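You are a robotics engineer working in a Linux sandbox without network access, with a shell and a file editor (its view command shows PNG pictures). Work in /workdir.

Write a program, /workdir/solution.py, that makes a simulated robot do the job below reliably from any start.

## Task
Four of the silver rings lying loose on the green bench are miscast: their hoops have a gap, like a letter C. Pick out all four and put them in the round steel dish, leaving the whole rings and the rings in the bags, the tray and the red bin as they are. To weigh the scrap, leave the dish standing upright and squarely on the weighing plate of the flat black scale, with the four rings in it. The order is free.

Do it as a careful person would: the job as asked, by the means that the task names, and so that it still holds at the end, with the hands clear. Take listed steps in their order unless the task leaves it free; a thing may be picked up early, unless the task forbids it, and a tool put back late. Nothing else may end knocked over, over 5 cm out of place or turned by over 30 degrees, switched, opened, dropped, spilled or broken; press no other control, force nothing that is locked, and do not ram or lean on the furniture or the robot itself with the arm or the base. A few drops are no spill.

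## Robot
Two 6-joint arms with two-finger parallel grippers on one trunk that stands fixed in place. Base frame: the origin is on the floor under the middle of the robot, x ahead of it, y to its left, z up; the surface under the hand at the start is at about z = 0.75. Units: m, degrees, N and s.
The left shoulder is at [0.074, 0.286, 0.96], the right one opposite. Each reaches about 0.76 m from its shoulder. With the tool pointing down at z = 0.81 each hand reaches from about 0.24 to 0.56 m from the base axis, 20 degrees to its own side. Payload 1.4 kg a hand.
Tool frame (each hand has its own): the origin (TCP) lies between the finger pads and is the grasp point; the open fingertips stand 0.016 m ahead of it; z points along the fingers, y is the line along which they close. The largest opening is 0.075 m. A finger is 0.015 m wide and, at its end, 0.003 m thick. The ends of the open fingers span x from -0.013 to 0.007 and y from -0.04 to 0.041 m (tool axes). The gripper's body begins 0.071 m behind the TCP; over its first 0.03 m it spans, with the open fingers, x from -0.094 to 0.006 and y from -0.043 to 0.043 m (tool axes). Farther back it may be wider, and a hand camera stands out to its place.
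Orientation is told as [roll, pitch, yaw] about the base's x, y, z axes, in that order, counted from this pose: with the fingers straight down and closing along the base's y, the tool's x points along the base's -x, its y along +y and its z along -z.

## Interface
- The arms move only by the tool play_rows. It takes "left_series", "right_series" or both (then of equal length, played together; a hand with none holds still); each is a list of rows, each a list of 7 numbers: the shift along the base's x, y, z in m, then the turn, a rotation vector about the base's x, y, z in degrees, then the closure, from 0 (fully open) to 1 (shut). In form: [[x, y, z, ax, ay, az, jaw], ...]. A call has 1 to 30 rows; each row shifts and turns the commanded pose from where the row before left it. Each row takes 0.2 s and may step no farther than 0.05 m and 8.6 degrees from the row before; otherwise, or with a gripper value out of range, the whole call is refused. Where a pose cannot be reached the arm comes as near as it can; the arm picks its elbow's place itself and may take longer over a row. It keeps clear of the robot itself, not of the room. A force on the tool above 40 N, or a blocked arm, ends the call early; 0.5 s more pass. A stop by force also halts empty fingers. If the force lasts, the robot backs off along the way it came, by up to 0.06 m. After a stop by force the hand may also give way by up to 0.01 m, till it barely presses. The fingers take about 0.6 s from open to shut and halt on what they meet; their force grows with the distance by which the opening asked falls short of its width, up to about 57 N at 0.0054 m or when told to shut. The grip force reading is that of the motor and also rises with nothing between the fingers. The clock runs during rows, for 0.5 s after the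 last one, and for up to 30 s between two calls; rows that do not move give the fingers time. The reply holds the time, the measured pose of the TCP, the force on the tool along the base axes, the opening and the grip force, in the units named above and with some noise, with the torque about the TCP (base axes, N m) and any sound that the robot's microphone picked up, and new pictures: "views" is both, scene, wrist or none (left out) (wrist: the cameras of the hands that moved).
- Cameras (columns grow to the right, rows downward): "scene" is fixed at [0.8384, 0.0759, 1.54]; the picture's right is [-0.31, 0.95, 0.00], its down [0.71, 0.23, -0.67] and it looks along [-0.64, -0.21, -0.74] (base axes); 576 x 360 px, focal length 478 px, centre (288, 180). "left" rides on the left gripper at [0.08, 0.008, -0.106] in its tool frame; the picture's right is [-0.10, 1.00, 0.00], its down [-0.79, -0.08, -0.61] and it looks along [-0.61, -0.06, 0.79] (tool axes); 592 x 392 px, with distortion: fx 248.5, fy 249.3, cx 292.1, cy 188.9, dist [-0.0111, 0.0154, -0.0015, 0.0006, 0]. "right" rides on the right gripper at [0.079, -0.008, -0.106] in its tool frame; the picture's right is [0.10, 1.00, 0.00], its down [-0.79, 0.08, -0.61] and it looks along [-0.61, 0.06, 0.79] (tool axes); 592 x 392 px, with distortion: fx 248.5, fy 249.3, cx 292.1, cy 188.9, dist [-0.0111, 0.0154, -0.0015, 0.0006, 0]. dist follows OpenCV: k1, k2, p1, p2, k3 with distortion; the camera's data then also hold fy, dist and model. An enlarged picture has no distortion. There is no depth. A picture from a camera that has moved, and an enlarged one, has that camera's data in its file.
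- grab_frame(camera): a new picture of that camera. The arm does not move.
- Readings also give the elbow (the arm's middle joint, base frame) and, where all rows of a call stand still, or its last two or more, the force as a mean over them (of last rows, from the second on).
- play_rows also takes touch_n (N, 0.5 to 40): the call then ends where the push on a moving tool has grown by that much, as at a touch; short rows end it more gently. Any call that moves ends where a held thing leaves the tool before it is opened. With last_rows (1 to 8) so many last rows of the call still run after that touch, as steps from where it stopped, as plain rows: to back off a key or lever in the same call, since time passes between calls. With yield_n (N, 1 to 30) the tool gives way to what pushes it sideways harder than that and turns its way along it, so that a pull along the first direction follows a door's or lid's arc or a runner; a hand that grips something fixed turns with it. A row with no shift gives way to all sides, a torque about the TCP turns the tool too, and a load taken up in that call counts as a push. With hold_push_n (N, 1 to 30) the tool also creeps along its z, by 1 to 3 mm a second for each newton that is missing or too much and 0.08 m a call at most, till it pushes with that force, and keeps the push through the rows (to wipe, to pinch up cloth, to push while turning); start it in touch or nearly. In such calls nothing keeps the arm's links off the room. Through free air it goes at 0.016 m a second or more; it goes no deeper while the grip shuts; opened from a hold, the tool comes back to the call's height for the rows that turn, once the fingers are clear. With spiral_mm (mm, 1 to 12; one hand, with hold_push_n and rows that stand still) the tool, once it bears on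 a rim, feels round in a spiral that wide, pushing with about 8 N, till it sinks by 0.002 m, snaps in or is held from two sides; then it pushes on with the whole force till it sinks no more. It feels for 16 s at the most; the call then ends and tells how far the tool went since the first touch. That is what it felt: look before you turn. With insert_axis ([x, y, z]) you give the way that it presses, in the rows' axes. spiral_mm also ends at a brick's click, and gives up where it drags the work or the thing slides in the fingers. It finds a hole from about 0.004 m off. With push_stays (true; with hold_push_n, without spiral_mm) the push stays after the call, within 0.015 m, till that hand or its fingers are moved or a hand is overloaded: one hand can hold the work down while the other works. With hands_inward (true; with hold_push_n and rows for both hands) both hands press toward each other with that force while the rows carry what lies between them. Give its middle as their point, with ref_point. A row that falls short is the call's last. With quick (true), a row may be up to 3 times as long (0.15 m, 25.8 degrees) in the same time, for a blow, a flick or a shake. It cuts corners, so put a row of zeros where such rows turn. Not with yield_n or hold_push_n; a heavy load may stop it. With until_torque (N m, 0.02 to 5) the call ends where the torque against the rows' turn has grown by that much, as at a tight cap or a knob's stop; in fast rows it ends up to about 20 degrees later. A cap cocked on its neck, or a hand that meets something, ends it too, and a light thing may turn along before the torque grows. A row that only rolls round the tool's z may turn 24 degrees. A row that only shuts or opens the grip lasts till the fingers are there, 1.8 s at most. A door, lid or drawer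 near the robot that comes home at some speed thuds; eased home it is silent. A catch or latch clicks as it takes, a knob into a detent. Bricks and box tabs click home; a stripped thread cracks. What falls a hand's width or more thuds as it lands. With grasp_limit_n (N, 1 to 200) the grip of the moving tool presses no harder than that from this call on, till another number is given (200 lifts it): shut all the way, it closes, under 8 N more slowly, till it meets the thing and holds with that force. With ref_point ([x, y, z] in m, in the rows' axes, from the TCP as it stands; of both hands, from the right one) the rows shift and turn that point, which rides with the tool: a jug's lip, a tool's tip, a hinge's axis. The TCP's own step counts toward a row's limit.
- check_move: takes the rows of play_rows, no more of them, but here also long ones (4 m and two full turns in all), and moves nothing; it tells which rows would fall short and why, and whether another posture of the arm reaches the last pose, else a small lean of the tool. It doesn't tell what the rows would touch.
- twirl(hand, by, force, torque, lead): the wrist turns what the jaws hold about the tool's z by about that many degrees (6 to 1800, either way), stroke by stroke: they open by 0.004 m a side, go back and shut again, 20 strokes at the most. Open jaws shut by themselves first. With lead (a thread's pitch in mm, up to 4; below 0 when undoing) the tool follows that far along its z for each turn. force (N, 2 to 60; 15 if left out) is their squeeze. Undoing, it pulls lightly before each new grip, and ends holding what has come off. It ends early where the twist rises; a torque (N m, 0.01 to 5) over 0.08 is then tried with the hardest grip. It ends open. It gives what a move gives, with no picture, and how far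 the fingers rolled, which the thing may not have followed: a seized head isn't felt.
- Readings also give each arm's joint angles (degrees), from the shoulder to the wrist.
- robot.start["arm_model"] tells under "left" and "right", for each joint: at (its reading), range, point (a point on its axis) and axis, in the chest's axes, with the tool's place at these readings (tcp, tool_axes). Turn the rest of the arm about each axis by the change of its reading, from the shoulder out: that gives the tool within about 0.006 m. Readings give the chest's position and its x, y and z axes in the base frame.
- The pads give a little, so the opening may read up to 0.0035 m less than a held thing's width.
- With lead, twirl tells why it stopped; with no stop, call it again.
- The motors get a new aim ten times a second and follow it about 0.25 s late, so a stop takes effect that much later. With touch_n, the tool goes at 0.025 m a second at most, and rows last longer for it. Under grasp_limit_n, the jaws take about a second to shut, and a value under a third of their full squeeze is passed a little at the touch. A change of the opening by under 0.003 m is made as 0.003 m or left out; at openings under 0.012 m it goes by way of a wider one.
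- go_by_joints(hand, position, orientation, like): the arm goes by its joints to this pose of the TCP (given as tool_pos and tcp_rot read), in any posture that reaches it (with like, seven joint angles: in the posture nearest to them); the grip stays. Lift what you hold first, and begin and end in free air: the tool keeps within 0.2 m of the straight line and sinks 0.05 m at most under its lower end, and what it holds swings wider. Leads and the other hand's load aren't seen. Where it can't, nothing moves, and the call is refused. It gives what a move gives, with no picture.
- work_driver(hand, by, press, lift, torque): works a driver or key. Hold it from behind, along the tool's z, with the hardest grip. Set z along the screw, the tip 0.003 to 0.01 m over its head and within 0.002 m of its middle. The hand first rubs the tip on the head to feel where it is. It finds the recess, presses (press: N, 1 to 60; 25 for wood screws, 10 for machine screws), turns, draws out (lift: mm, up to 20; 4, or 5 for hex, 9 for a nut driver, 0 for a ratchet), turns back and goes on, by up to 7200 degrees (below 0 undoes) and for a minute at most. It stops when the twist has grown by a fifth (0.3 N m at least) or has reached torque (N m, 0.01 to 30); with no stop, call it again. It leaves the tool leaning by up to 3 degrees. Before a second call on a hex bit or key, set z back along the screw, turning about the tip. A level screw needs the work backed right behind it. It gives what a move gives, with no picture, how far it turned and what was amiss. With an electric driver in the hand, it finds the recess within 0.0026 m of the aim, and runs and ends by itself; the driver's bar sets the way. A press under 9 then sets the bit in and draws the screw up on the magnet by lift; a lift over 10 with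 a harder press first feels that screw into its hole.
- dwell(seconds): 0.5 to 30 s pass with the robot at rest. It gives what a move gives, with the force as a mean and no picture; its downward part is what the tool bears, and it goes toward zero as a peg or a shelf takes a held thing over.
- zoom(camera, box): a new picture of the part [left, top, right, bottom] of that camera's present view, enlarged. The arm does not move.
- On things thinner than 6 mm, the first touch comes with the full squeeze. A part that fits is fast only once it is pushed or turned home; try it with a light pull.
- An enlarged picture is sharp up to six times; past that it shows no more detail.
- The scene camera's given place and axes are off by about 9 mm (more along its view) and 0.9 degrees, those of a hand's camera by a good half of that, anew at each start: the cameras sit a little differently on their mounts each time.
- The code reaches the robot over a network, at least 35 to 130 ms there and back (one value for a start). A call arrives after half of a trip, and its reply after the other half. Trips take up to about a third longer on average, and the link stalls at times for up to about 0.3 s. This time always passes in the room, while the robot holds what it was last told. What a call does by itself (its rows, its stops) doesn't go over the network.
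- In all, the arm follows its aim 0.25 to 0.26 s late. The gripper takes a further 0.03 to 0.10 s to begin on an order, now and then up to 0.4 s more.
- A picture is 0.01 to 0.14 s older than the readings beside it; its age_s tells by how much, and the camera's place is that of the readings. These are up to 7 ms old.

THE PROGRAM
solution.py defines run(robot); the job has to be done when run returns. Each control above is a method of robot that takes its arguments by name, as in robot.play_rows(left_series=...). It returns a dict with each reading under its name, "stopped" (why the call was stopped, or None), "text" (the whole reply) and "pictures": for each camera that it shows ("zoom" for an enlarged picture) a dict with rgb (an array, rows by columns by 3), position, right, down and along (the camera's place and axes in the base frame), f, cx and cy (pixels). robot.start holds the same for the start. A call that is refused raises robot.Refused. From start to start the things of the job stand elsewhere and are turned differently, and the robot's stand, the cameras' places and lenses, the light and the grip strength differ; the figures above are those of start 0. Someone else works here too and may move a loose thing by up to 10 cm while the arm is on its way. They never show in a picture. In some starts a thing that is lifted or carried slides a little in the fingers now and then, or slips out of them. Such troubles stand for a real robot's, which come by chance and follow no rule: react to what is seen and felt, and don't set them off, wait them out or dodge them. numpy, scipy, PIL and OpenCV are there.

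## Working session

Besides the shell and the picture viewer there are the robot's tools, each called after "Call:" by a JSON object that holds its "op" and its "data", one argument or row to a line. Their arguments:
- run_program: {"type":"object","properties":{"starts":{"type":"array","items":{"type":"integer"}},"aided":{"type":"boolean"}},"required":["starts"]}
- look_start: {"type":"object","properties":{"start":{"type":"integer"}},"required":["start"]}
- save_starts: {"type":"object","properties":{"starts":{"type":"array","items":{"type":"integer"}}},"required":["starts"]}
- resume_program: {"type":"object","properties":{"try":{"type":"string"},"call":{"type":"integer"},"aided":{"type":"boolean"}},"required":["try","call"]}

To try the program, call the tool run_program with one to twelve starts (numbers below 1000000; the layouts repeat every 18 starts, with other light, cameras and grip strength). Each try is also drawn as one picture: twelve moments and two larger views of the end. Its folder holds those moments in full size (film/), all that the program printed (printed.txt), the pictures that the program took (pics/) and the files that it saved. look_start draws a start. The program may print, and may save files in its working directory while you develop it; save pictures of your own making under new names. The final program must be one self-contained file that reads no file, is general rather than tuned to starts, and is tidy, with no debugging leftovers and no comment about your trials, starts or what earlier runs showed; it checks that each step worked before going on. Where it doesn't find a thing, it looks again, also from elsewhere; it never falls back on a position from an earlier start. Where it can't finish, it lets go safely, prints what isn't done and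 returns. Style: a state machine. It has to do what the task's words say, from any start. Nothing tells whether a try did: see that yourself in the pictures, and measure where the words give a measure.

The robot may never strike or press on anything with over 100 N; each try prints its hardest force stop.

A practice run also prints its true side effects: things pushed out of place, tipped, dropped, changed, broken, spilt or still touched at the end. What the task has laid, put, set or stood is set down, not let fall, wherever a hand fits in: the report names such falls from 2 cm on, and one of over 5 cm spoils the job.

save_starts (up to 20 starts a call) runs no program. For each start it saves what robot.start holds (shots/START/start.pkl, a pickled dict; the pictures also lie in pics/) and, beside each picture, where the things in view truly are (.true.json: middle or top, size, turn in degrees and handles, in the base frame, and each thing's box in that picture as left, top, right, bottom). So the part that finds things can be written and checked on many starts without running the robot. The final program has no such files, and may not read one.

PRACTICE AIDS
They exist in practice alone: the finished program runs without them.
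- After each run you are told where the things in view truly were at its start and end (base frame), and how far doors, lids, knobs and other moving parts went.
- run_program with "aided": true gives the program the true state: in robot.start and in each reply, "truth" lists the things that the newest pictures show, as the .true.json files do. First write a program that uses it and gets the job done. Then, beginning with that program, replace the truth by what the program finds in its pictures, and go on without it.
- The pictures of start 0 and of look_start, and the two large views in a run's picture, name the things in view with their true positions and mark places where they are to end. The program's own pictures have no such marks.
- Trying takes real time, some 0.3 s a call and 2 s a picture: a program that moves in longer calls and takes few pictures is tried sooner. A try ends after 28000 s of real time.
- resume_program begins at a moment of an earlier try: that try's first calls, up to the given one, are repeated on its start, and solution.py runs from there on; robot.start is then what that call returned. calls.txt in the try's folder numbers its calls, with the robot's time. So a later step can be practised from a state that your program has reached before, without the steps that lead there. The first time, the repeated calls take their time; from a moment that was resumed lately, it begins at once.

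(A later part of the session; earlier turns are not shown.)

View /workdir/w/a.png

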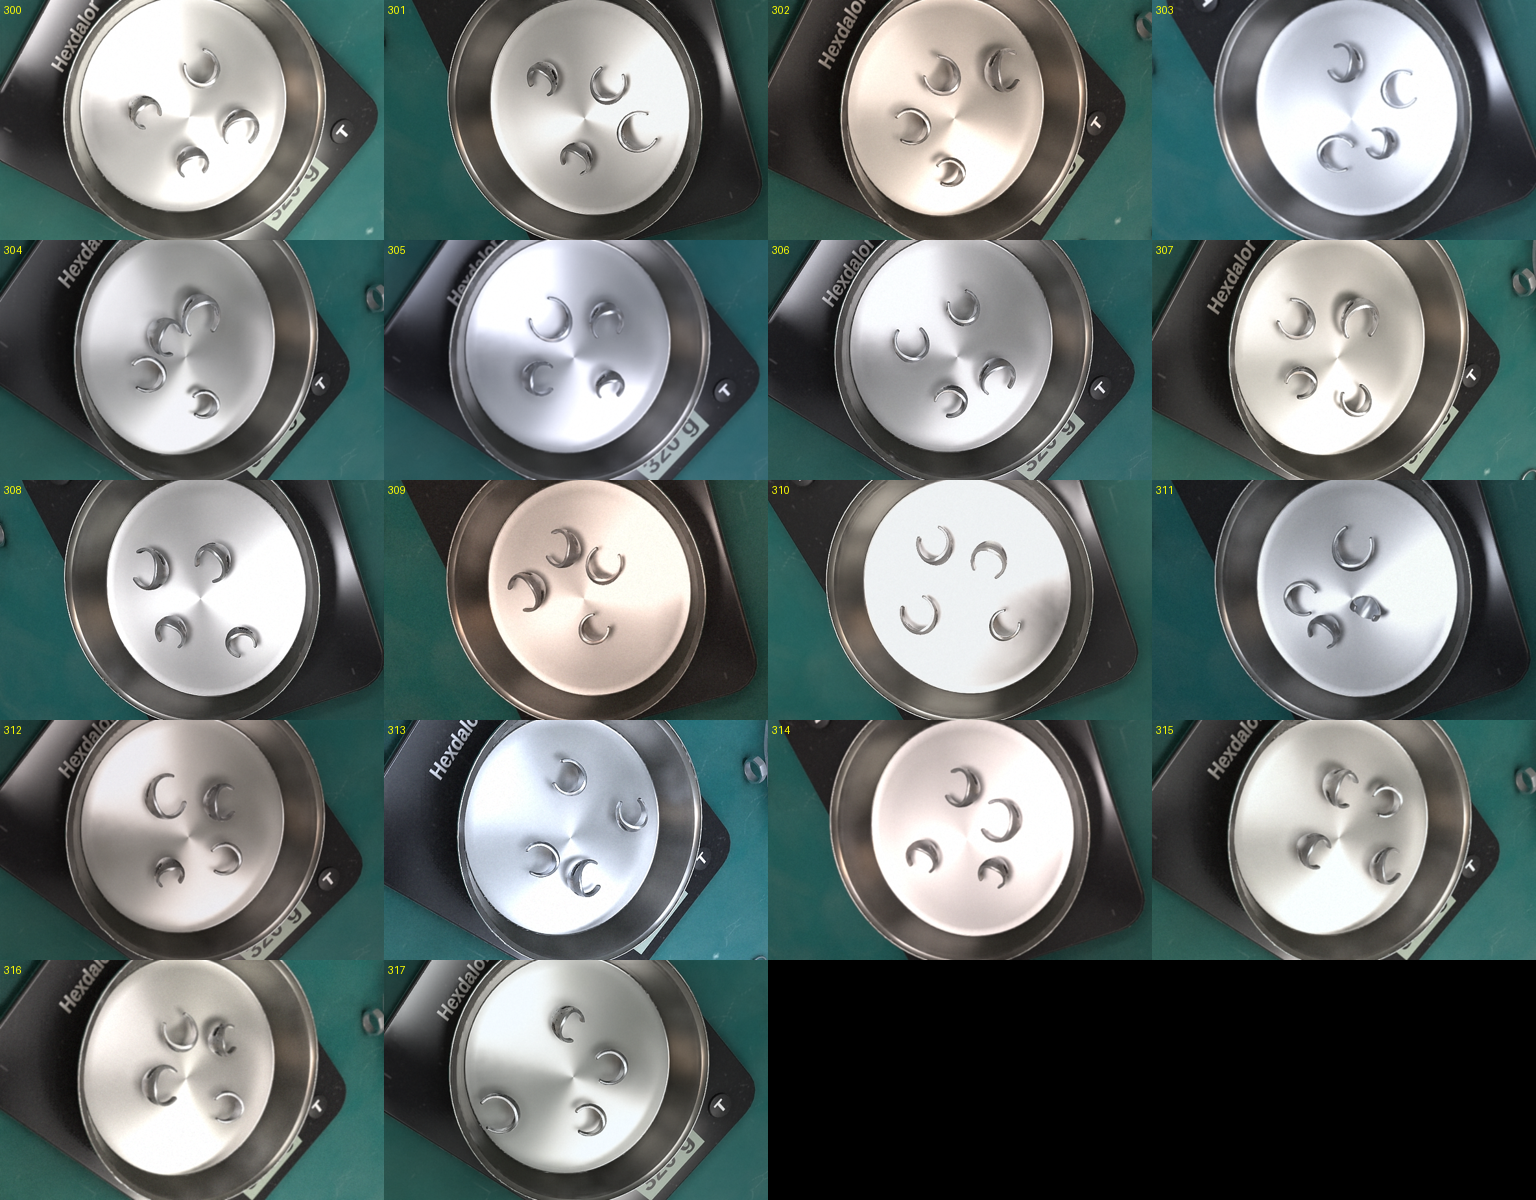

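Call:
{"op": "run_program", "data": {
  "starts": [307,400,401,402,403,404]
}}

```text
start 307: the program ran to its end; ended at 338 s after 149 calls; force stops 0; side effects: none; picture: runs/024_start307/film.png
truly, at the start (base frame, m): miscast open ring middle [0.411, -0.054, 0.754], turned 14.0 degrees; steel weighing dish middle [0.576, -0.117, 0.771], turned -4.0 degrees; miscast open ring middle [0.355, 0.091, 0.754], turned -11.0 degrees; miscast open ring middle [0.388, -0.102, 0.754], turned 154.0 degrees; miscast open ring middle [0.23, 0.073, 0.754], turned 76.0 degrees; bench scale pan top [0.512, 0.13, 0.768], turned 90.0 degrees; slim ring middle [0.44, -0.249, 0.752], turned 90.0 degrees; bench scale middle [0.53, 0.13, 0.759], turned 90.0 degrees; bench scale tare button middle [0.616, 0.185, 0.769], slid to -0.0 (shut 0.0, open 0.002); faceted band ring middle [0.614, 0.261, 0.759], turned -20.0 degrees; faceted band ring middle [0.598, 0.309, 0.757], turned -83.0 degrees; faceted band ring middle [0.607, 0.302, 0.756], turned -31.0 degrees; faceted band ring middle [0.621, 0.297, 0.767], turned -58.0 degrees; faceted band ring middle [0.623, 0.292, 0.763], turned 12.0 degrees; faceted band ring middle [0.632, 0.28, 0.759], turned -42.0 degrees; faceted band ring middle [0.623, 0.305, 0.767], turned 132.0 degrees
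truly, at the end (base frame, m): miscast open ring middle [0.535, 0.145, 0.786], turned 48.0 degrees; steel weighing dish middle [0.51, 0.13, 0.789], turned 24.0 degrees; miscast open ring middle [0.505, 0.157, 0.786], turned -37.0 degrees; miscast open ring middle [0.533, 0.114, 0.786], turned -106.0 degrees; miscast open ring middle [0.488, 0.112, 0.786], turned 45.0 degrees; bench scale pan top [0.512, 0.13, 0.768], turned 90.0 degrees; slim ring middle [0.44, -0.249, 0.752], turned 90.0 degrees; inspection lamp cord middle [0.4, 0.546, 0.754]; ring sizing stick middle [0.54, 0.53, 0.851], turned 90.0 degrees; domed ring middle [0.288, -0.724, 0.758], turned 90.0 degrees; faceted band ring middle [0.598, 0.309, 0.757], turned -83.0 degrees; faceted band ring middle [0.601, 0.371, 0.753], turned 24.0 degrees; faceted band ring middle [0.608, 0.358, 0.761], turned 4.0 degrees; faceted band ring middle [0.607, 0.34, 0.759], turned -65.0 degrees; faceted band ring middle [0.604, 0.34, 0.753], turned -109.0 degrees; bench scale middle [0.53, 0.13, 0.759], turned 90.0 degrees
truly, parts that move: bench scale tare button slides from 0 (shut) to 2 (open) mm: -0 at the start, -0 to -0 on the way, -0 at the end; lower lamp arm turns from -25 (shut) to 15 (open) degrees: -0 at the start, -0 to -0 on the way, -0 at the end; upper lamp arm turns from -35 (shut) to 25 (open) degrees: -0 at the start, -0 to -0 on the way, -0 at the end
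map sur siz gri shi set siz cou ins R R R ins app pin car lay siz cou fin | 149 calls 338 s

start 400: the program ran to its end; ended at 361 s after 150 calls; force stops 0; side effects: none; picture: runs/024_start400/film.png
truly, at the start (base frame, m): miscast open ring middle [0.321, -0.037, 0.754], turned 151.0 degrees; steel weighing dish middle [0.465, -0.114, 0.771], turned -160.0 degrees; miscast open ring middle [0.254, -0.217, 0.754], turned 153.0 degrees; miscast open ring middle [0.307, -0.104, 0.754], turned -180.0 degrees; miscast open ring middle [0.205, 0.139, 0.754], turned 129.0 degrees; bench scale pan top [0.412, 0.08, 0.768], turned 90.0 degrees; bench scale middle [0.43, 0.08, 0.759], turned 90.0 degrees; bench scale tare button middle [0.516, 0.135, 0.769], slid to -0.0 (shut 0.0, open 0.002); slim ring middle [0.34, -0.299, 0.752], turned 90.0 degrees; faceted band ring middle [0.514, 0.211, 0.759], turned -20.0 degrees; faceted band ring middle [0.499, 0.259, 0.757], turned -83.0 degrees; faceted band ring middle [0.521, 0.247, 0.767], turned -58.0 degrees; faceted band ring middle [0.507, 0.252, 0.756], turned -31.0 degrees; faceted band ring middle [0.523, 0.241, 0.763], turned 12.0 degrees; faceted band ring middle [0.523, 0.255, 0.767], turned 132.0 degrees; faceted band ring middle [0.532, 0.23, 0.759], turned -42.0 degrees
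truly, at the end (base frame, m): miscast open ring middle [0.443, 0.075, 0.786], turned 175.0 degrees; steel weighing dish middle [0.412, 0.078, 0.789], turned -137.0 degrees; miscast open ring middle [0.419, 0.053, 0.786], turned -46.0 degrees; miscast open ring middle [0.412, 0.107, 0.786], turned 177.0 degrees; miscast open ring middle [0.386, 0.062, 0.786], turned 125.0 degrees; bench scale pan top [0.412, 0.08, 0.768], turned 90.0 degrees; inspection lamp plug middle [0.187, 0.52, 0.812], turned 90.0 degrees; slim ring middle [0.34, -0.299, 0.752], turned 90.0 degrees; inspection lamp cord middle [0.3, 0.495, 0.754]; ring sizing stick middle [0.44, 0.48, 0.851], turned 90.0 degrees; upper lamp arm middle [0.352, 0.631, 1.137], turned to -0.0 degrees (shut -35.0, open 25.0); lamp shade middle [0.447, 0.58, 1.136], turned to -0.0 degrees (shut -15.0, open 100.0); lower lamp arm middle [0.215, 0.703, 0.973], turned to -0.0 degrees (shut -25.0, open 15.0); faceted band ring middle [0.501, 0.321, 0.753], turned 24.0 degrees; faceted band ring middle [0.508, 0.307, 0.761], turned 4.0 degrees; faceted band ring middle [0.507, 0.29, 0.759], turned -65.0 degrees
truly, parts that move: bench scale tare button slides from 0 (shut) to 2 (open) mm: -0 at the start, -0 to -0 on the way, -0 at the end; upper lamp arm turns from -35 (shut) to 25 (open) degrees: -0 at the start, -0 to -0 on the way, -0 at the end; lamp shade turns from -15 (shut) to 100 (open) degrees: -0 at the start, -0 to -0 on the way, -0 at the end; lower lamp arm turns from -25 (shut) to 15 (open) degrees: -0 at the start, -0 to -0 on the way, -0 at the end
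map sur siz gri shi set siz cou R R R ins app pin car lay siz cou fin | 150 calls 361 s

start 401: the program ran to its end; ended at 335 s after 144 calls; force stops 0; side effects: none; picture: runs/024_start401/film.png
truly, at the start (base frame, m): miscast open ring middle [0.422, -0.219, 0.754], turned -60.0 degrees; steel weighing dish middle [0.513, -0.057, 0.771], turned 84.0 degrees; miscast open ring middle [0.274, -0.052, 0.754], turned -51.0 degrees; miscast open ring middle [0.298, 0.045, 0.754], turned 72.0 degrees; miscast open ring middle [0.176, 0.114, 0.754], turned -21.0 degrees; bench scale pan top [0.462, 0.13, 0.768], turned 90.0 degrees; bench scale middle [0.48, 0.13, 0.759], turned 90.0 degrees; slim ring middle [0.39, -0.249, 0.752], turned 90.0 degrees; bench scale tare button middle [0.566, 0.185, 0.769], slid to -0.0 (shut 0.0, open 0.002); faceted band ring middle [0.564, 0.261, 0.759], turned -20.0 degrees; faceted band ring middle [0.549, 0.309, 0.757], turned -83.0 degrees; faceted band ring middle [0.557, 0.302, 0.756], turned -31.0 degrees; faceted band ring middle [0.571, 0.297, 0.767], turned -58.0 degrees; faceted band ring middle [0.573, 0.291, 0.763], turned 12.0 degrees; faceted band ring middle [0.582, 0.28, 0.759], turned -42.0 degrees; faceted band ring middle [0.573, 0.305, 0.767], turned 132.0 degrees
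truly, at the end (base frame, m): miscast open ring middle [0.494, 0.148, 0.786], turned -110.0 degrees; steel weighing dish middle [0.464, 0.128, 0.789], turned 110.0 degrees; miscast open ring middle [0.452, 0.149, 0.786], turned -43.0 degrees; miscast open ring middle [0.477, 0.107, 0.786], turned 106.0 degrees; miscast open ring middle [0.44, 0.116, 0.786], turned -11.0 degrees; bench scale pan top [0.462, 0.13, 0.768], turned 90.0 degrees; slim ring middle [0.39, -0.249, 0.752], turned 90.0 degrees; inspection lamp cord middle [0.35, 0.545, 0.754]; ring sizing stick middle [0.49, 0.53, 0.851], turned 90.0 degrees; faceted band ring middle [0.549, 0.309, 0.757], turned -83.0 degrees; faceted band ring middle [0.551, 0.371, 0.753], turned 24.0 degrees; faceted band ring middle [0.558, 0.357, 0.761], turned 4.0 degrees; faceted band ring middle [0.557, 0.34, 0.759], turned -65.0 degrees; faceted band ring middle [0.555, 0.34, 0.753], turned -109.0 degrees; slim ring middle [0.556, -0.411, 0.752], turned 112.0 degrees; faceted band ring middle [0.565, 0.381, 0.759], turned -39.0 degrees
truly, parts that move: bench scale tare button slides from 0 (shut) to 2 (open) mm: -0 at the start, -0 to -0 on the way, -0 at the end; upper lamp arm turns from -35 (shut) to 25 (open) degrees: -0 at the start, -0 to -0 on the way, -0 at the end; lower lamp arm turns from -25 (shut) to 15 (open) degrees: -0 at the start, -0 to -0 on the way, -0 at the end
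map sur siz gri shi set siz cou R R R ins ins app pin car lay siz cou fin | 144 calls 335 s

start 402: the program ran to its end; ended at 345 s after 149 calls; force stops 0; side effects: none; picture: runs/024_start402/film.png
truly, at the start (base frame, m): miscast open ring middle [0.309, -0.054, 0.754], turned -111.0 degrees; steel weighing dish middle [0.459, -0.175, 0.771], turned -74.0 degrees; miscast open ring middle [0.271, -0.18, 0.754], turned 4.0 degrees; miscast open ring middle [0.268, 0.094, 0.754], turned 9.0 degrees; miscast open ring middle [0.266, 0.023, 0.754], turned 119.0 degrees; bench scale pan top [0.412, 0.13, 0.768], turned 90.0 degrees; slim ring middle [0.34, -0.249, 0.752], turned 90.0 degrees; bench scale middle [0.43, 0.13, 0.759], turned 90.0 degrees; bench scale tare button middle [0.516, 0.185, 0.769], slid to -0.0 (shut 0.0, open 0.002); small signet ring middle [0.518, -0.383, 0.755], turned -38.0 degrees; slim ring middle [0.536, -0.369, 0.756], turned -109.0 degrees; faceted band ring middle [0.514, 0.261, 0.759], turned -20.0 degrees; small signet ring middle [0.586, 0.076, 0.753], turned -45.0 degrees; small signet ring middle [0.548, -0.365, 0.753], turned 124.0 degrees; slim ring middle [0.506, -0.411, 0.752], turned 112.0 degrees; small signet ring middle [0.547, -0.373, 0.762], turned -27.0 degrees
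truly, at the end (base frame, m): miscast open ring middle [0.422, 0.152, 0.786], turned -127.0 degrees; steel weighing dish middle [0.409, 0.129, 0.789], turned -39.0 degrees; miscast open ring middle [0.43, 0.113, 0.786], turned 81.0 degrees; miscast open ring middle [0.382, 0.143, 0.786], turned -108.0 degrees; miscast open ring middle [0.396, 0.105, 0.786], turned 115.0 degrees; bench scale pan top [0.412, 0.13, 0.768], turned 90.0 degrees; slim ring middle [0.34, -0.249, 0.752], turned 90.0 degrees; inspection lamp cord middle [0.3, 0.546, 0.754]; ring sizing stick middle [0.44, 0.53, 0.851], turned 90.0 degrees; faceted band ring middle [0.498, 0.309, 0.757], turned -83.0 degrees; faceted band ring middle [0.508, 0.358, 0.761], turned 4.0 degrees; faceted band ring middle [0.501, 0.371, 0.753], turned 24.0 degrees; faceted band ring middle [0.507, 0.34, 0.759], turned -65.0 degrees; faceted band ring middle [0.504, 0.34, 0.753], turned -109.0 degrees; faceted band ring middle [0.515, 0.381, 0.759], turned -39.0 degrees; faceted band ring middle [0.507, 0.302, 0.756], turned -31.0 degrees
truly, parts that move: bench scale tare button slides from 0 (shut) to 2 (open) mm: -0 at the start, -0 to -0 on the way, -0 at the end
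map sur siz gri shi set siz cou R R R ins app pin car lay siz cou fin | 149 calls 345 s

start 403: the program ran to its end; ended at 411 s after 176 calls; force stops 0; side effects: none; picture: runs/024_start403/film.png
truly, at the start (base frame, m): miscast open ring middle [0.446, -0.124, 0.754], turned 126.0 degrees; steel weighing dish middle [0.558, -0.014, 0.771], turned -177.0 degrees; miscast open ring middle [0.45, -0.058, 0.754], turned 144.0 degrees; miscast open ring middle [0.44, 0.067, 0.754], turned -121.0 degrees; miscast open ring middle [0.235, 0.074, 0.754], turned 57.0 degrees; bench scale pan top [0.512, 0.18, 0.768], turned 90.0 degrees; slim ring middle [0.44, -0.199, 0.752], turned 90.0 degrees; bench scale middle [0.53, 0.18, 0.759], turned 90.0 degrees; bench scale tare button middle [0.616, 0.235, 0.769], slid to -0.0 (shut 0.0, open 0.002); faceted band ring middle [0.614, 0.311, 0.759], turned -20.0 degrees; faceted band ring middle [0.598, 0.359, 0.757], turned -83.0 degrees; faceted band ring middle [0.607, 0.352, 0.756], turned -31.0 degrees; faceted band ring middle [0.621, 0.347, 0.767], turned -58.0 degrees; small signet ring middle [0.618, -0.333, 0.755], turned -38.0 degrees; faceted band ring middle [0.623, 0.342, 0.763], turned 12.0 degrees; faceted band ring middle [0.623, 0.355, 0.767], turned 132.0 degrees
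truly, at the end (base frame, m): miscast open ring middle [0.539, 0.168, 0.786], turned -104.0 degrees; steel weighing dish middle [0.507, 0.18, 0.789], turned -137.0 degrees; miscast open ring middle [0.497, 0.18, 0.791], turned -24.0 degrees; miscast open ring middle [0.489, 0.206, 0.786], turned -175.0 degrees; miscast open ring middle [0.5, 0.157, 0.786], turned 67.0 degrees; bench scale pan top [0.512, 0.18, 0.768], turned 90.0 degrees; inspection lamp plug middle [0.287, 0.62, 0.812], turned 90.0 degrees; slim ring middle [0.44, -0.199, 0.752], turned 90.0 degrees; inspection lamp cord middle [0.4, 0.596, 0.754]; domed ring middle [0.288, -0.674, 0.758], turned 90.0 degrees; small signet ring middle [0.382, -0.673, 0.757], turned 90.0 degrees; domed ring middle [0.247, -0.698, 0.758], turned -133.0 degrees; bench scale middle [0.53, 0.18, 0.759], turned 90.0 degrees; ring sizing stick middle [0.54, 0.58, 0.851], turned 90.0 degrees; slim ring middle [0.606, -0.361, 0.752], turned 112.0 degrees; small signet ring middle [0.608, -0.403, 0.753], turned 109.0 degrees
truly, parts that move: bench scale tare button slides from 0 (shut) to 2 (open) mm: -0 at the start, -0 to -0 on the way, -0 at the end
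map sur siz gri shi set siz gri shi set siz gri shi set siz cou R ins R R ins app pin car lay siz cou fin | 176 calls 411 s

start 404: the program ran to its end; ended at 334 s after 148 calls; force stops 0; side effects: none; picture: runs/024_start404/film.png
truly, at the start (base frame, m): miscast open ring middle [0.306, -0.029, 0.754], turned 5.0 degrees; steel weighing dish middle [0.528, -0.098, 0.771], turned 23.0 degrees; miscast open ring middle [0.287, -0.107, 0.754], turned 111.0 degrees; miscast open ring middle [0.383, -0.015, 0.754], turned -157.0 degrees; miscast open ring middle [0.249, 0.03, 0.754], turned -45.0 degrees; bench scale pan top [0.462, 0.13, 0.768], turned 90.0 degrees; slim ring middle [0.39, -0.249, 0.752], turned 90.0 degrees; bench scale middle [0.48, 0.13, 0.759], turned 90.0 degrees; bench scale tare button middle [0.566, 0.185, 0.769], slid to -0.0 (shut 0.0, open 0.002); small signet ring middle [0.568, -0.383, 0.755], turned -38.0 degrees; slim ring middle [0.586, -0.369, 0.756], turned -109.0 degrees; slim ring middle [0.556, -0.411, 0.752], turned 112.0 degrees; small signet ring middle [0.598, -0.365, 0.753], turned 124.0 degrees; faceted band ring middle [0.564, 0.261, 0.759], turned -20.0 degrees; small signet ring middle [0.597, -0.373, 0.762], turned -27.0 degrees; small signet ring middle [0.594, -0.39, 0.756], turned -161.0 degrees
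truly, at the end (base frame, m): miscast open ring middle [0.486, 0.107, 0.786], turned 48.0 degrees; steel weighing dish middle [0.464, 0.128, 0.789], turned 48.0 degrees; miscast open ring middle [0.443, 0.144, 0.786], turned 161.0 degrees; miscast open ring middle [0.477, 0.151, 0.786], turned -132.0 degrees; miscast open ring middle [0.451, 0.104, 0.786], turned 53.0 degrees; bench scale pan top [0.462, 0.13, 0.768], turned 90.0 degrees; inspection lamp plug middle [0.237, 0.57, 0.812], turned 90.0 degrees; slim ring middle [0.39, -0.249, 0.752], turned 90.0 degrees; inspection lamp cord middle [0.35, 0.546, 0.754]; ring sizing stick middle [0.49, 0.53, 0.851], turned 90.0 degrees; slim ring middle [0.556, -0.411, 0.752], turned 112.0 degrees; faceted band ring middle [0.548, 0.309, 0.757], turned -83.0 degrees; faceted band ring middle [0.551, 0.371, 0.753], turned 24.0 degrees; faceted band ring middle [0.558, 0.358, 0.761], turned 4.0 degrees; small signet ring middle [0.568, -0.383, 0.755], turned -38.0 degrees; faceted band ring middle [0.557, 0.34, 0.759], turned -65.0 degrees
truly, parts that move: bench scale tare button slides from 0 (shut) to 2 (open) mm: -0 at the start, -0 to -0 on the way, -0 at the end; lower lamp arm turns from -25 (shut) to 15 (open) degrees: -0 at the start, -0 to -0 on the way, -0 at the end
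map sur siz gri shi set siz cou R R R ins app pin car lay siz cou fin | 148 calls 334 s
```

```bash
cd /workdir/runs; sed -n 122,140p 022_start307/calls.txt | tr '\n' ';'; echo; ls 022_start307/pics | grep png | sed -n 36,50p | tr '\n' ' '; echo; grep "pinch\|approach" 024_start307/notes.txt; cut -c1-150 024_start403/notes.txt | grep "size_up\|grip_dish\|count"; cd ../w; python3 t46.py 2>&1 | grep "^024"; python3 lv.py 024_start307 moves 124 136;  python3 lv.py 024_start403 moves 22 72
```

```text
122 256.8 s play_rows;123 258.6 s play_rows;124 258.7 s grab_frame;125 259.4 s zoom;126 260.9 s play_rows;127 262.5 s play_rows;128 263.6 s play_rows;129 264.5 s play_rows;130 265.7 s play_rows;131 266.9 s play_rows;132 268.1 s play_rows;133 270.7 s play_rows;134 274.2 s play_rows;135 274.3 s grab_frame;136 277.3 s play_rows;137 277.4 s grab_frame;138 282.4 s play_rows;139 282.5 s grab_frame;140 286.4 s play_rows;
119_zoom.png 124_right.png 125_zoom.png 134_right.png 135_scene.png 141_right.png 142_zoom.png 145_right.png 146_zoom.png 149_right.png 150_zoom.png 161_right.png 163_right.png 166_right.png 168_right.png 
53 127s approach [229.8  74.4] y75 r8.3 f0.45  True
58 140s pinch w 17.2 lean 0 rel 0
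76 178s approach [355.   93.4] y349 r9.3 f0.47  True
83 191s pinch w 19.0 lean 9 rel 0
102 225s approach [389.8 -99.6] y154 r10.8 f0.44  True
108 237s pinch w 22.1 lean 0 rel -0
129 284s approach [410.5 -52.8] y14 r9.2 f0.44  True
134 294s pinch w 19.1 lean 0 rel 0
21 57s size_up off [  42.3 -194.6  -18. ] dish 1.00 scale 0.70
27 68s grip_dish w 5.5 dish [559.  -15.9 792. ] 0.60 lean 17
36 95s size_up off [ 4.8 -1.9  0. ] dish 0.86 scale 0.50
45 109s grip_dish w 5.3 dish [515.1 177.8 810. ] 0.60 lean 17
53 128s size_up off [-4.7  2.   0. ] dish 0.86 scale 0.50
59 140s grip_dish w 3.0 dish [504.7 181.2 810. ] 0.67 lean 17
69 162s size_up off [-5.5  0.8  0. ] dish 0.86 scale 0.51
72 165s count dish [503.5 180.1 810. ] 0.87 scores []
97 224s count dish [502.8 180.  810. ] 0.88 scores [[-11.0, -25.0]]
124 283s count dish [506.8 178.7 810. ] 0.61 scores [[-12.0, -21.0], [-15.0, 27.0]]
148 342s count dish [503.7 181.7 810. ] 0.88 scores [[-15.0, 24.0], [-11.0, -24.0], [32.0, -11.0]]
171 398s size_up off [-4.9  0.4  0. ] dish 0.57 scale 0.67
174 401s count dish [506.3 178.6 810. ] 0.52 scores [[-9.0, -24.0], [-16.0, 27.0], [31.0, -9.0], [-10.0, 1.0]]
024_start307 miss [-1.  -2.1] pre-G [-0.7  0. ] closed-G [5.2 0.2] z 1.8 end-T [ 1.7 -1.6] z 3.8 side -1 w 4.6 xy [-2.3  0.7]
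024_start400 miss [-1.   0.3] pre-G [-0.8 -0.3] closed-G [ 3.1 -0.4] z 0.7 end-T [ 2.  -0.3] z 1.5 side -1 w 4.6 xy [-0.4 -0.9]
024_start401 miss [-0.3  2.4] pre-G [-1.  -0.2] closed-G [5.1 1. ] z 1.8 end-T [ 3.9 -1. ] z 6.0 side -1 w 4.4 xy [ 1.8 -1.6]
024_start402 miss [-2.7 -2.1] pre-G [0.4 0. ] closed-G [3.5 1.3] z 1.9 end-T [-0.1 -0.7] z 4.3 side -1 w 2.2 xy [-3.4 -0.9]
024_start403 miss [0.4 5.1] pre-G [-0.9  0.1] closed-G [3.1 0.1] z 0.6 end-T [  0.4 -11.3] z 2.3 side -1 w 5.5 xy [ 4.8 -1.9]
024_start403 miss [-1.  -5.1] pre-G [-0.6  0.1] closed-G [1.4 0.4] z 2.1 end-T [0.9 2.4] z 4.2 side -1 w 5.3 xy [-4.7  2. ]
024_start403 miss [-2.2 -5. ] pre-G [-0.6  0.3] closed-G [2.3 1.4] z 2.4 end-T [ 1.1 -0.4] z 4.2 side -1 w 3.0 xy [-5.5  0.8]
024_start404 miss [-0.4  2.1] pre-G [0.6 0.2] closed-G [ 1.3 -0.2] z 0.8 end-T [ 1.9 -1.1] z 1.2 side -1 w 5.4 xy [ 1.5 -1.6]
125 approach 30 pos [410.5 -56.5 846.4] low 830.3 q-c [ 0.1 -0.9  0.6 -0.1  0.1 -1.5] F [-3.8 -2.9 -0.4] w 36.7 g 0 
126 approach 2 pos [410.5 -56.5 846.4] low 830.3 q-c [ 0.1 -0.9  0.6 -0.1  0.1 -1.6] F [-4.5 -2.5 -0.4] w 36.7 g 0 
127 approach 6 pos [410.1 -55.  795.3] low 779.2 q-c [-0.1 -0.7 -0.4  0.7  0.1 -1.3] F [0.7 0.6 1.5] w 36.7 g 0 
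130 pinch 6 pos [410.  -53.9 786.5] low 770.4 q-c [-0.2 -0.8 -0.4  0.5 -0.  -1.3] F [-0.4 -0.6  0.8] w 36.7 g 0 
131 pinch 2 pos [409.9 -53.9 784.5] low 768.5 q-c [-0.3 -0.8 -0.4  0.6 -0.2 -1.4] F [ 0.  -0.9  1.9] w 36.7 g 0 
132 pinch 5 pos [409.2 -53.3 767.9] low 751.8 q-c [-0.3 -0.8 -0.1  0.3 -0.2 -1.3] F [0.9 0.7 2.2] w 36.7 g 0 
133 pinch 7 pos [409.5 -53.6 764. ] low 747.9 q-c [-0.3 -1.5 -0.3  1.  -0.2 -1.3] F [-1.6 -1.2  3. ] w 36.8 g 0 
134 pinch 3 pos [409.7 -53.5 764.1] low 748.1 q-c [-0.2 -1.5 -0.3  1.  -0.1 -1.3] F [0.7 0.6 3.9] w 19.1 g 19 
135 carry 13 pos [410.4 -54.6 836.5] low 820.5 q-c [-0.1  0.7  0.1  0.1 -0.  -1. ] F [-1.  -0.1 -0.3] w 19.1 g 19 
136 carry 23 pos [504.8 116.4 846.6] low 830.5 q-c [-0.3 -1.3  0.2  0.4  0.2 -0.3] F [-1.4 -0.5  0.4] w 19.1 g 19 
22 grip_dish 10 pos [472.1 -63.5 856.9] low 836.2 q-c [ 0.4 -0.8 -0.1  0.3 -0.1 -0.4] F [0.8 0.7 3. ] w 30.6 g 0 
23 grip_dish 5 pos [481.  -58.4 826.8] low 806.0 q-c [ 0.3 -1.1  0.7  0.1  0.1 -0. ] F [-2.5 -0.4  0.6] w 30.6 g 0 
25 grip_dish 5 pos [489.8 -61.7 814.2] low 793.5 q-c [ 0.2 -0.9  0.9 -0.1  0.3  0.3] F [-4.8 -2.7  0.6] w 30.6 g 0 
26 grip_dish 6 pos [496.8 -58.1 789.3] low 768.6 q-c [ 0.2 -0.8  0.7 -0.   0.3  0.3] F [-4.9 -2.4  1.1] w 30.6 g 0 
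27 grip_dish 3 pos [500.3 -56.1 789.8] low 772.8 q-c [ 0.2 -0.5  0.1 -0.3  0.3  0.3] F [-2.  -2.2  0.7] w 5.5 g 53 
28 shift_dish 20 pos [497.9 -57.8 824.5] low 807.5 q-c [ 0.1  2.   1.5  1.7 -0.4  0.2] F [-0.5 -0.1 -5.1] w 5.3 g 53 
29 shift_dish 30 pos [484.  109.8 830.1] low 813.1 q-c [-0.6 -0.5  3.3  1.  -0.   1. ] F [ -9.8 -11.3  -4. ] w 5.3 g 53 
30 shift_dish 6 pos [481.2 114.3 829. ] low 812.0 q-c [-0.2 -0.2  2.8  1.1 -0.2  0.5] F [-3.5 -4.5 -3.5] w 5.3 g 53 
31 set_down 15 pos [483.1 116.2 811.8] low 794.9 q-c [-0.1  0.5  0.4  2.6 -0.4  0.2] F [ 1.6  0.  -0.9] w 5.3 g 53 
32 set_down 14 pos [481.9 116.5 808.4] low 791.4 q-c [-0.  -1.   0.4 -1.6 -0.3 -0.3] F [5.8 5.2 2.9] w 5.3 g 53 
33 set_down 3 pos [480.  113.9 807.3] low 788.5 q-c [-0.1 -1.   0.5 -0.9 -0.3 -0.1] F [ 0.4 -1.4  0.5] w 17.5 g 0 
34 set_down 8 pos [471.6 100.  849.4] low 830.7 q-c [ 0.   1.6 -0.7  0.1 -0.  -0.1] F [ 3.7  4.2 -1.6] w 17.5 g 0 
35 size_up 11 pos [449.7  65.3 994. ] low 959.8 q-c [-0.3  1.  -0.1 -0.  -0.3 -0.4] F [3.1 3.5 1.5] w 75.0 g 0 
37 grip_dish 10 pos [474.4 103.8 856.3] low 835.7 q-c [-0.1 -0.8  0.6 -0.4  0.1 -0. ] F [-5.4 -5.4 -1. ] w 30.1 g 0 
38 grip_dish 4 pos [477.4 109.3 844.9] low 824.2 q-c [-0.2 -0.9  0.4 -0.2 -0.1 -0.2] F [1.5 1.1 0.7] w 30.1 g 0 
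40 grip_dish 6 pos [473.7 105.  828.7] low 808.2 q-c [-0.2  0.5  0.5 -0.2  0.   0. ] F [ 4.1  3.6 -1.2] w 30.1 g 0 
41 grip_dish 3 pos [473.8 105.3 829.7] low 809.2 q-c [-0.3 -0.7  1.4 -0.8 -0.1 -0.5] F [-3.4 -4.3 -0.6] w 30.1 g 0 
42 grip_dish 6 pos [479.2 112.7 809.1] low 788.5 q-c [-0.3 -0.7  0.6  0.2 -0.1 -0.4] F [-4.3 -5.9  0. ] w 30.1 g 0 
43 grip_dish 2 pos [478.3 114.1 805.9] low 785.3 q-c [-0.3 -0.4  0.3 -0.3 -0.2 -0.1] F [-5.6 -6.9  0.6] w 30.1 g 0 
44 grip_dish 3 pos [478.  112.7 808.1] low 787.5 q-c [-0.2  0.1  0.8 -0.4 -0.3 -0.4] F [-1.9 -2.9 -1. ] w 30.1 g 0 
45 grip_dish 3 pos [479.4 114.3 809.3] low 792.3 q-c [-0.2  0.1  0.7 -1.  -0.3 -0.1] F [ 2.   2.  -0.4] w 5.3 g 53 
46 shift_dish 16 pos [478.8 114.5 828.9] low 811.9 q-c [-0.1  1.9  1.7  1.9 -0.3  0.6] F [-1.9 -2.5 -5.1] w 5.3 g 53 
47 shift_dish 6 pos [469.9 117.5 826.3] low 809.3 q-c [-0.2  2.   1.3  2.3 -0.5  0.1] F [-1.3 -2.5 -4.2] w 5.3 g 53 
48 set_down 15 pos [473.  118.  814.1] low 797.1 q-c [-0.1  0.3  0.9  2.5 -0.4  0.3] F [-0.5 -0.1 -2.1] w 5.3 g 53 
49 set_down 14 pos [470.5 119.  809.4] low 792.4 q-c [-0.2 -0.8  0.3 -1.1 -0.2 -0. ] F [3.8 3.3 2.2] w 5.3 g 53 
50 set_down 3 pos [468.1 116.6 807.8] low 789.1 q-c [-0.1 -0.8  0.3 -0.4 -0.1 -0. ] F [-3.5 -5.3  0.7] w 17.3 g 0 
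51 set_down 7 pos [459.9 104.5 853.5] low 834.8 q-c [ 0.1  1.1 -0.3 -0.3 -0.2  0.3] F [ 4.5  6.3 -0.6] w 17.3 g 0 
52 size_up 10 pos [451.7  67.9 995.5] low 961.4 q-c [ 0.2  0.8 -0.3  0.3 -0.2  0.2] F [ 3.2  3.7 -0.3] w 74.7 g 0 
54 grip_dish 10 pos [450.1 108.6 855. ] low 834.4 q-c [-0.3 -1.4  1.9 -1.1 -0.2 -0.3] F [-4.  -5.6  0.1] w 30.4 g 0 
55 grip_dish 4 pos [451.5 111.7 840. ] low 819.4 q-c [-0.2 -1.4  2.3 -0.7 -0.2  0.1] F [-4.1 -6.5 -0.9] w 30.4 g 0 
57 grip_dish 6 pos [452.8 116.3 831. ] low 810.4 q-c [-0.3 -0.9  1.3 -0.4 -0.3 -0.5] F [-3.5 -7.9 -0.3] w 30.4 g 0 
58 grip_dish 7 pos [457.6 123.  806.8] low 786.2 q-c [-0.3 -0.7  0.5  0.3 -0.3 -0.5] F [-4.4 -7.9  0.8] w 30.4 g 0 
59 grip_dish 3 pos [460.5 124.4 809.5] low 792.9 q-c [-0.2 -0.7  0.1 -0.2  0.3  0.2] F [-2.7 -4.2  1.2] w 3.0 g 53 
60 shift_dish 18 pos [459.  123.1 823.5] low 806.8 q-c [-0.1  1.4  3.2  0.7 -0.5  0.5] F [ 3.7  4.3 -3.9] w 3.0 g 53 
61 shift_dish 3 pos [458.4 123.6 829.7] low 813.1 q-c [-0.2  0.2  2.7  1.2 -0.5 -0.1] F [-4.3 -7.6 -3.7] w 3.0 g 53 
62 shift_dish 13 pos [470.8 117.4 825.1] low 808.5 q-c [ 0.3  1.7  2.5  1.2 -0.   0.7] F [ 6.8  7.6 -3.8] w 3.0 g 53 
63 shift_dish 2 pos [473.1 114.  825.5] low 808.9 q-c [ 0.2  1.7  3.4  0.4 -0.3  0.7] F [ 0.1  0.6 -5.4] w 3.0 g 53 
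64 set_down 16 pos [473.9 116.4 813.2] low 796.6 q-c [-0.   0.4  1.3  2.1 -0.4  0.4] F [ 2.   3.  -1.1] w 3.0 g 53 
65 set_down 13 pos [473.  115.6 811.3] low 794.7 q-c [ 0.1 -0.5  0.4 -0.5 -0.3  0.1] F [5.1 5.9 1.6] w 2.8 g 54 
66 set_down 3 pos [472.5 114.6 810.9] low 792.6 q-c [ 0.1 -0.5  0.4 -0.3 -0.1  0.1] F [0.3 0.7 1. ] w 14.7 g 0 
67 set_down 6 pos [464.2 102.8 857. ] low 838.7 q-c [ 0.4  0.7  0.1 -0.7  0.2  0.5] F [ 8.4 10.4  0.1] w 14.7 g 0 
68 size_up 11 pos [448.3  64.1 995.9] low 961.5 q-c [ 0.4  0.6  0.  -0.2 -0.3  0.3] F [4.  3.8 1.3] w 75.0 g 0 
70 count 6 pos [435.6 106.8 964.7] low 930.6 q-c [ 0.2 -0.5 -0.   0.9 -0.1  0.1] F [-1.6 -3.4  0.2] w 75.0 g 0 
```

```bash
cd /workdir/runs/022_start307/pics; ls | grep png | tr '\n' ' '; python3 - <<'E'
import glob
from PIL import Image, ImageDraw
fs=sorted(glob.glob('*.png'))
z=[f for f in fs if 'zoom' in f]
print(z)
E
```

```text
000_left.png 000_right.png 000_scene.png 004_scene.png 006_right.png 009_right.png 012_right.png 014_right.png 018_right.png 020_right.png 023_scene.png 027_right.png 031_right.png 051_right.png 053_right.png 054_zoom.png 058_right.png 059_zoom.png 062_right.png 063_zoom.png 067_right.png 068_zoom.png 078_right.png 079_scene.png 087_right.png 088_zoom.png 091_right.png 092_zoom.png 095_right.png 096_zoom.png 106_right.png 107_scene.png 115_right.png 116_zoom.png 118_right.png 119_zoom.png 124_right.png 125_zoom.png 134_right.png 135_scene.png 141_right.png 142_zoom.png 145_right.png 146_zoom.png 149_right.png 150_zoom.png 161_right.png 163_right.png 166_right.png 168_right.png 171_right.png 173_right.png 176_scene.png 179_right.png 181_right.png 182_zoom.png 186_right.png 187_zoom.png 189_right.png 190_zoom.png 193_right.png 194_zoom.png 197_right.png 198_zoom.png 208_right.png 209_scene.png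 216_right.png 218_right.png 219_zoom.png ['054_zoom.png', '059_zoom.png', '063_zoom.png', '068_zoom.png', '088_zoom.png', '092_zoom.png', '096_zoom.png', '116_zoom.png', '119_zoom.png', '125_zoom.png', '142_zoom.png', '146_zoom.png', '150_zoom.png', '182_zoom.png', '187_zoom.png', '190_zoom.png', '194_zoom.png', '198_zoom.png', '219_zoom.png']
```

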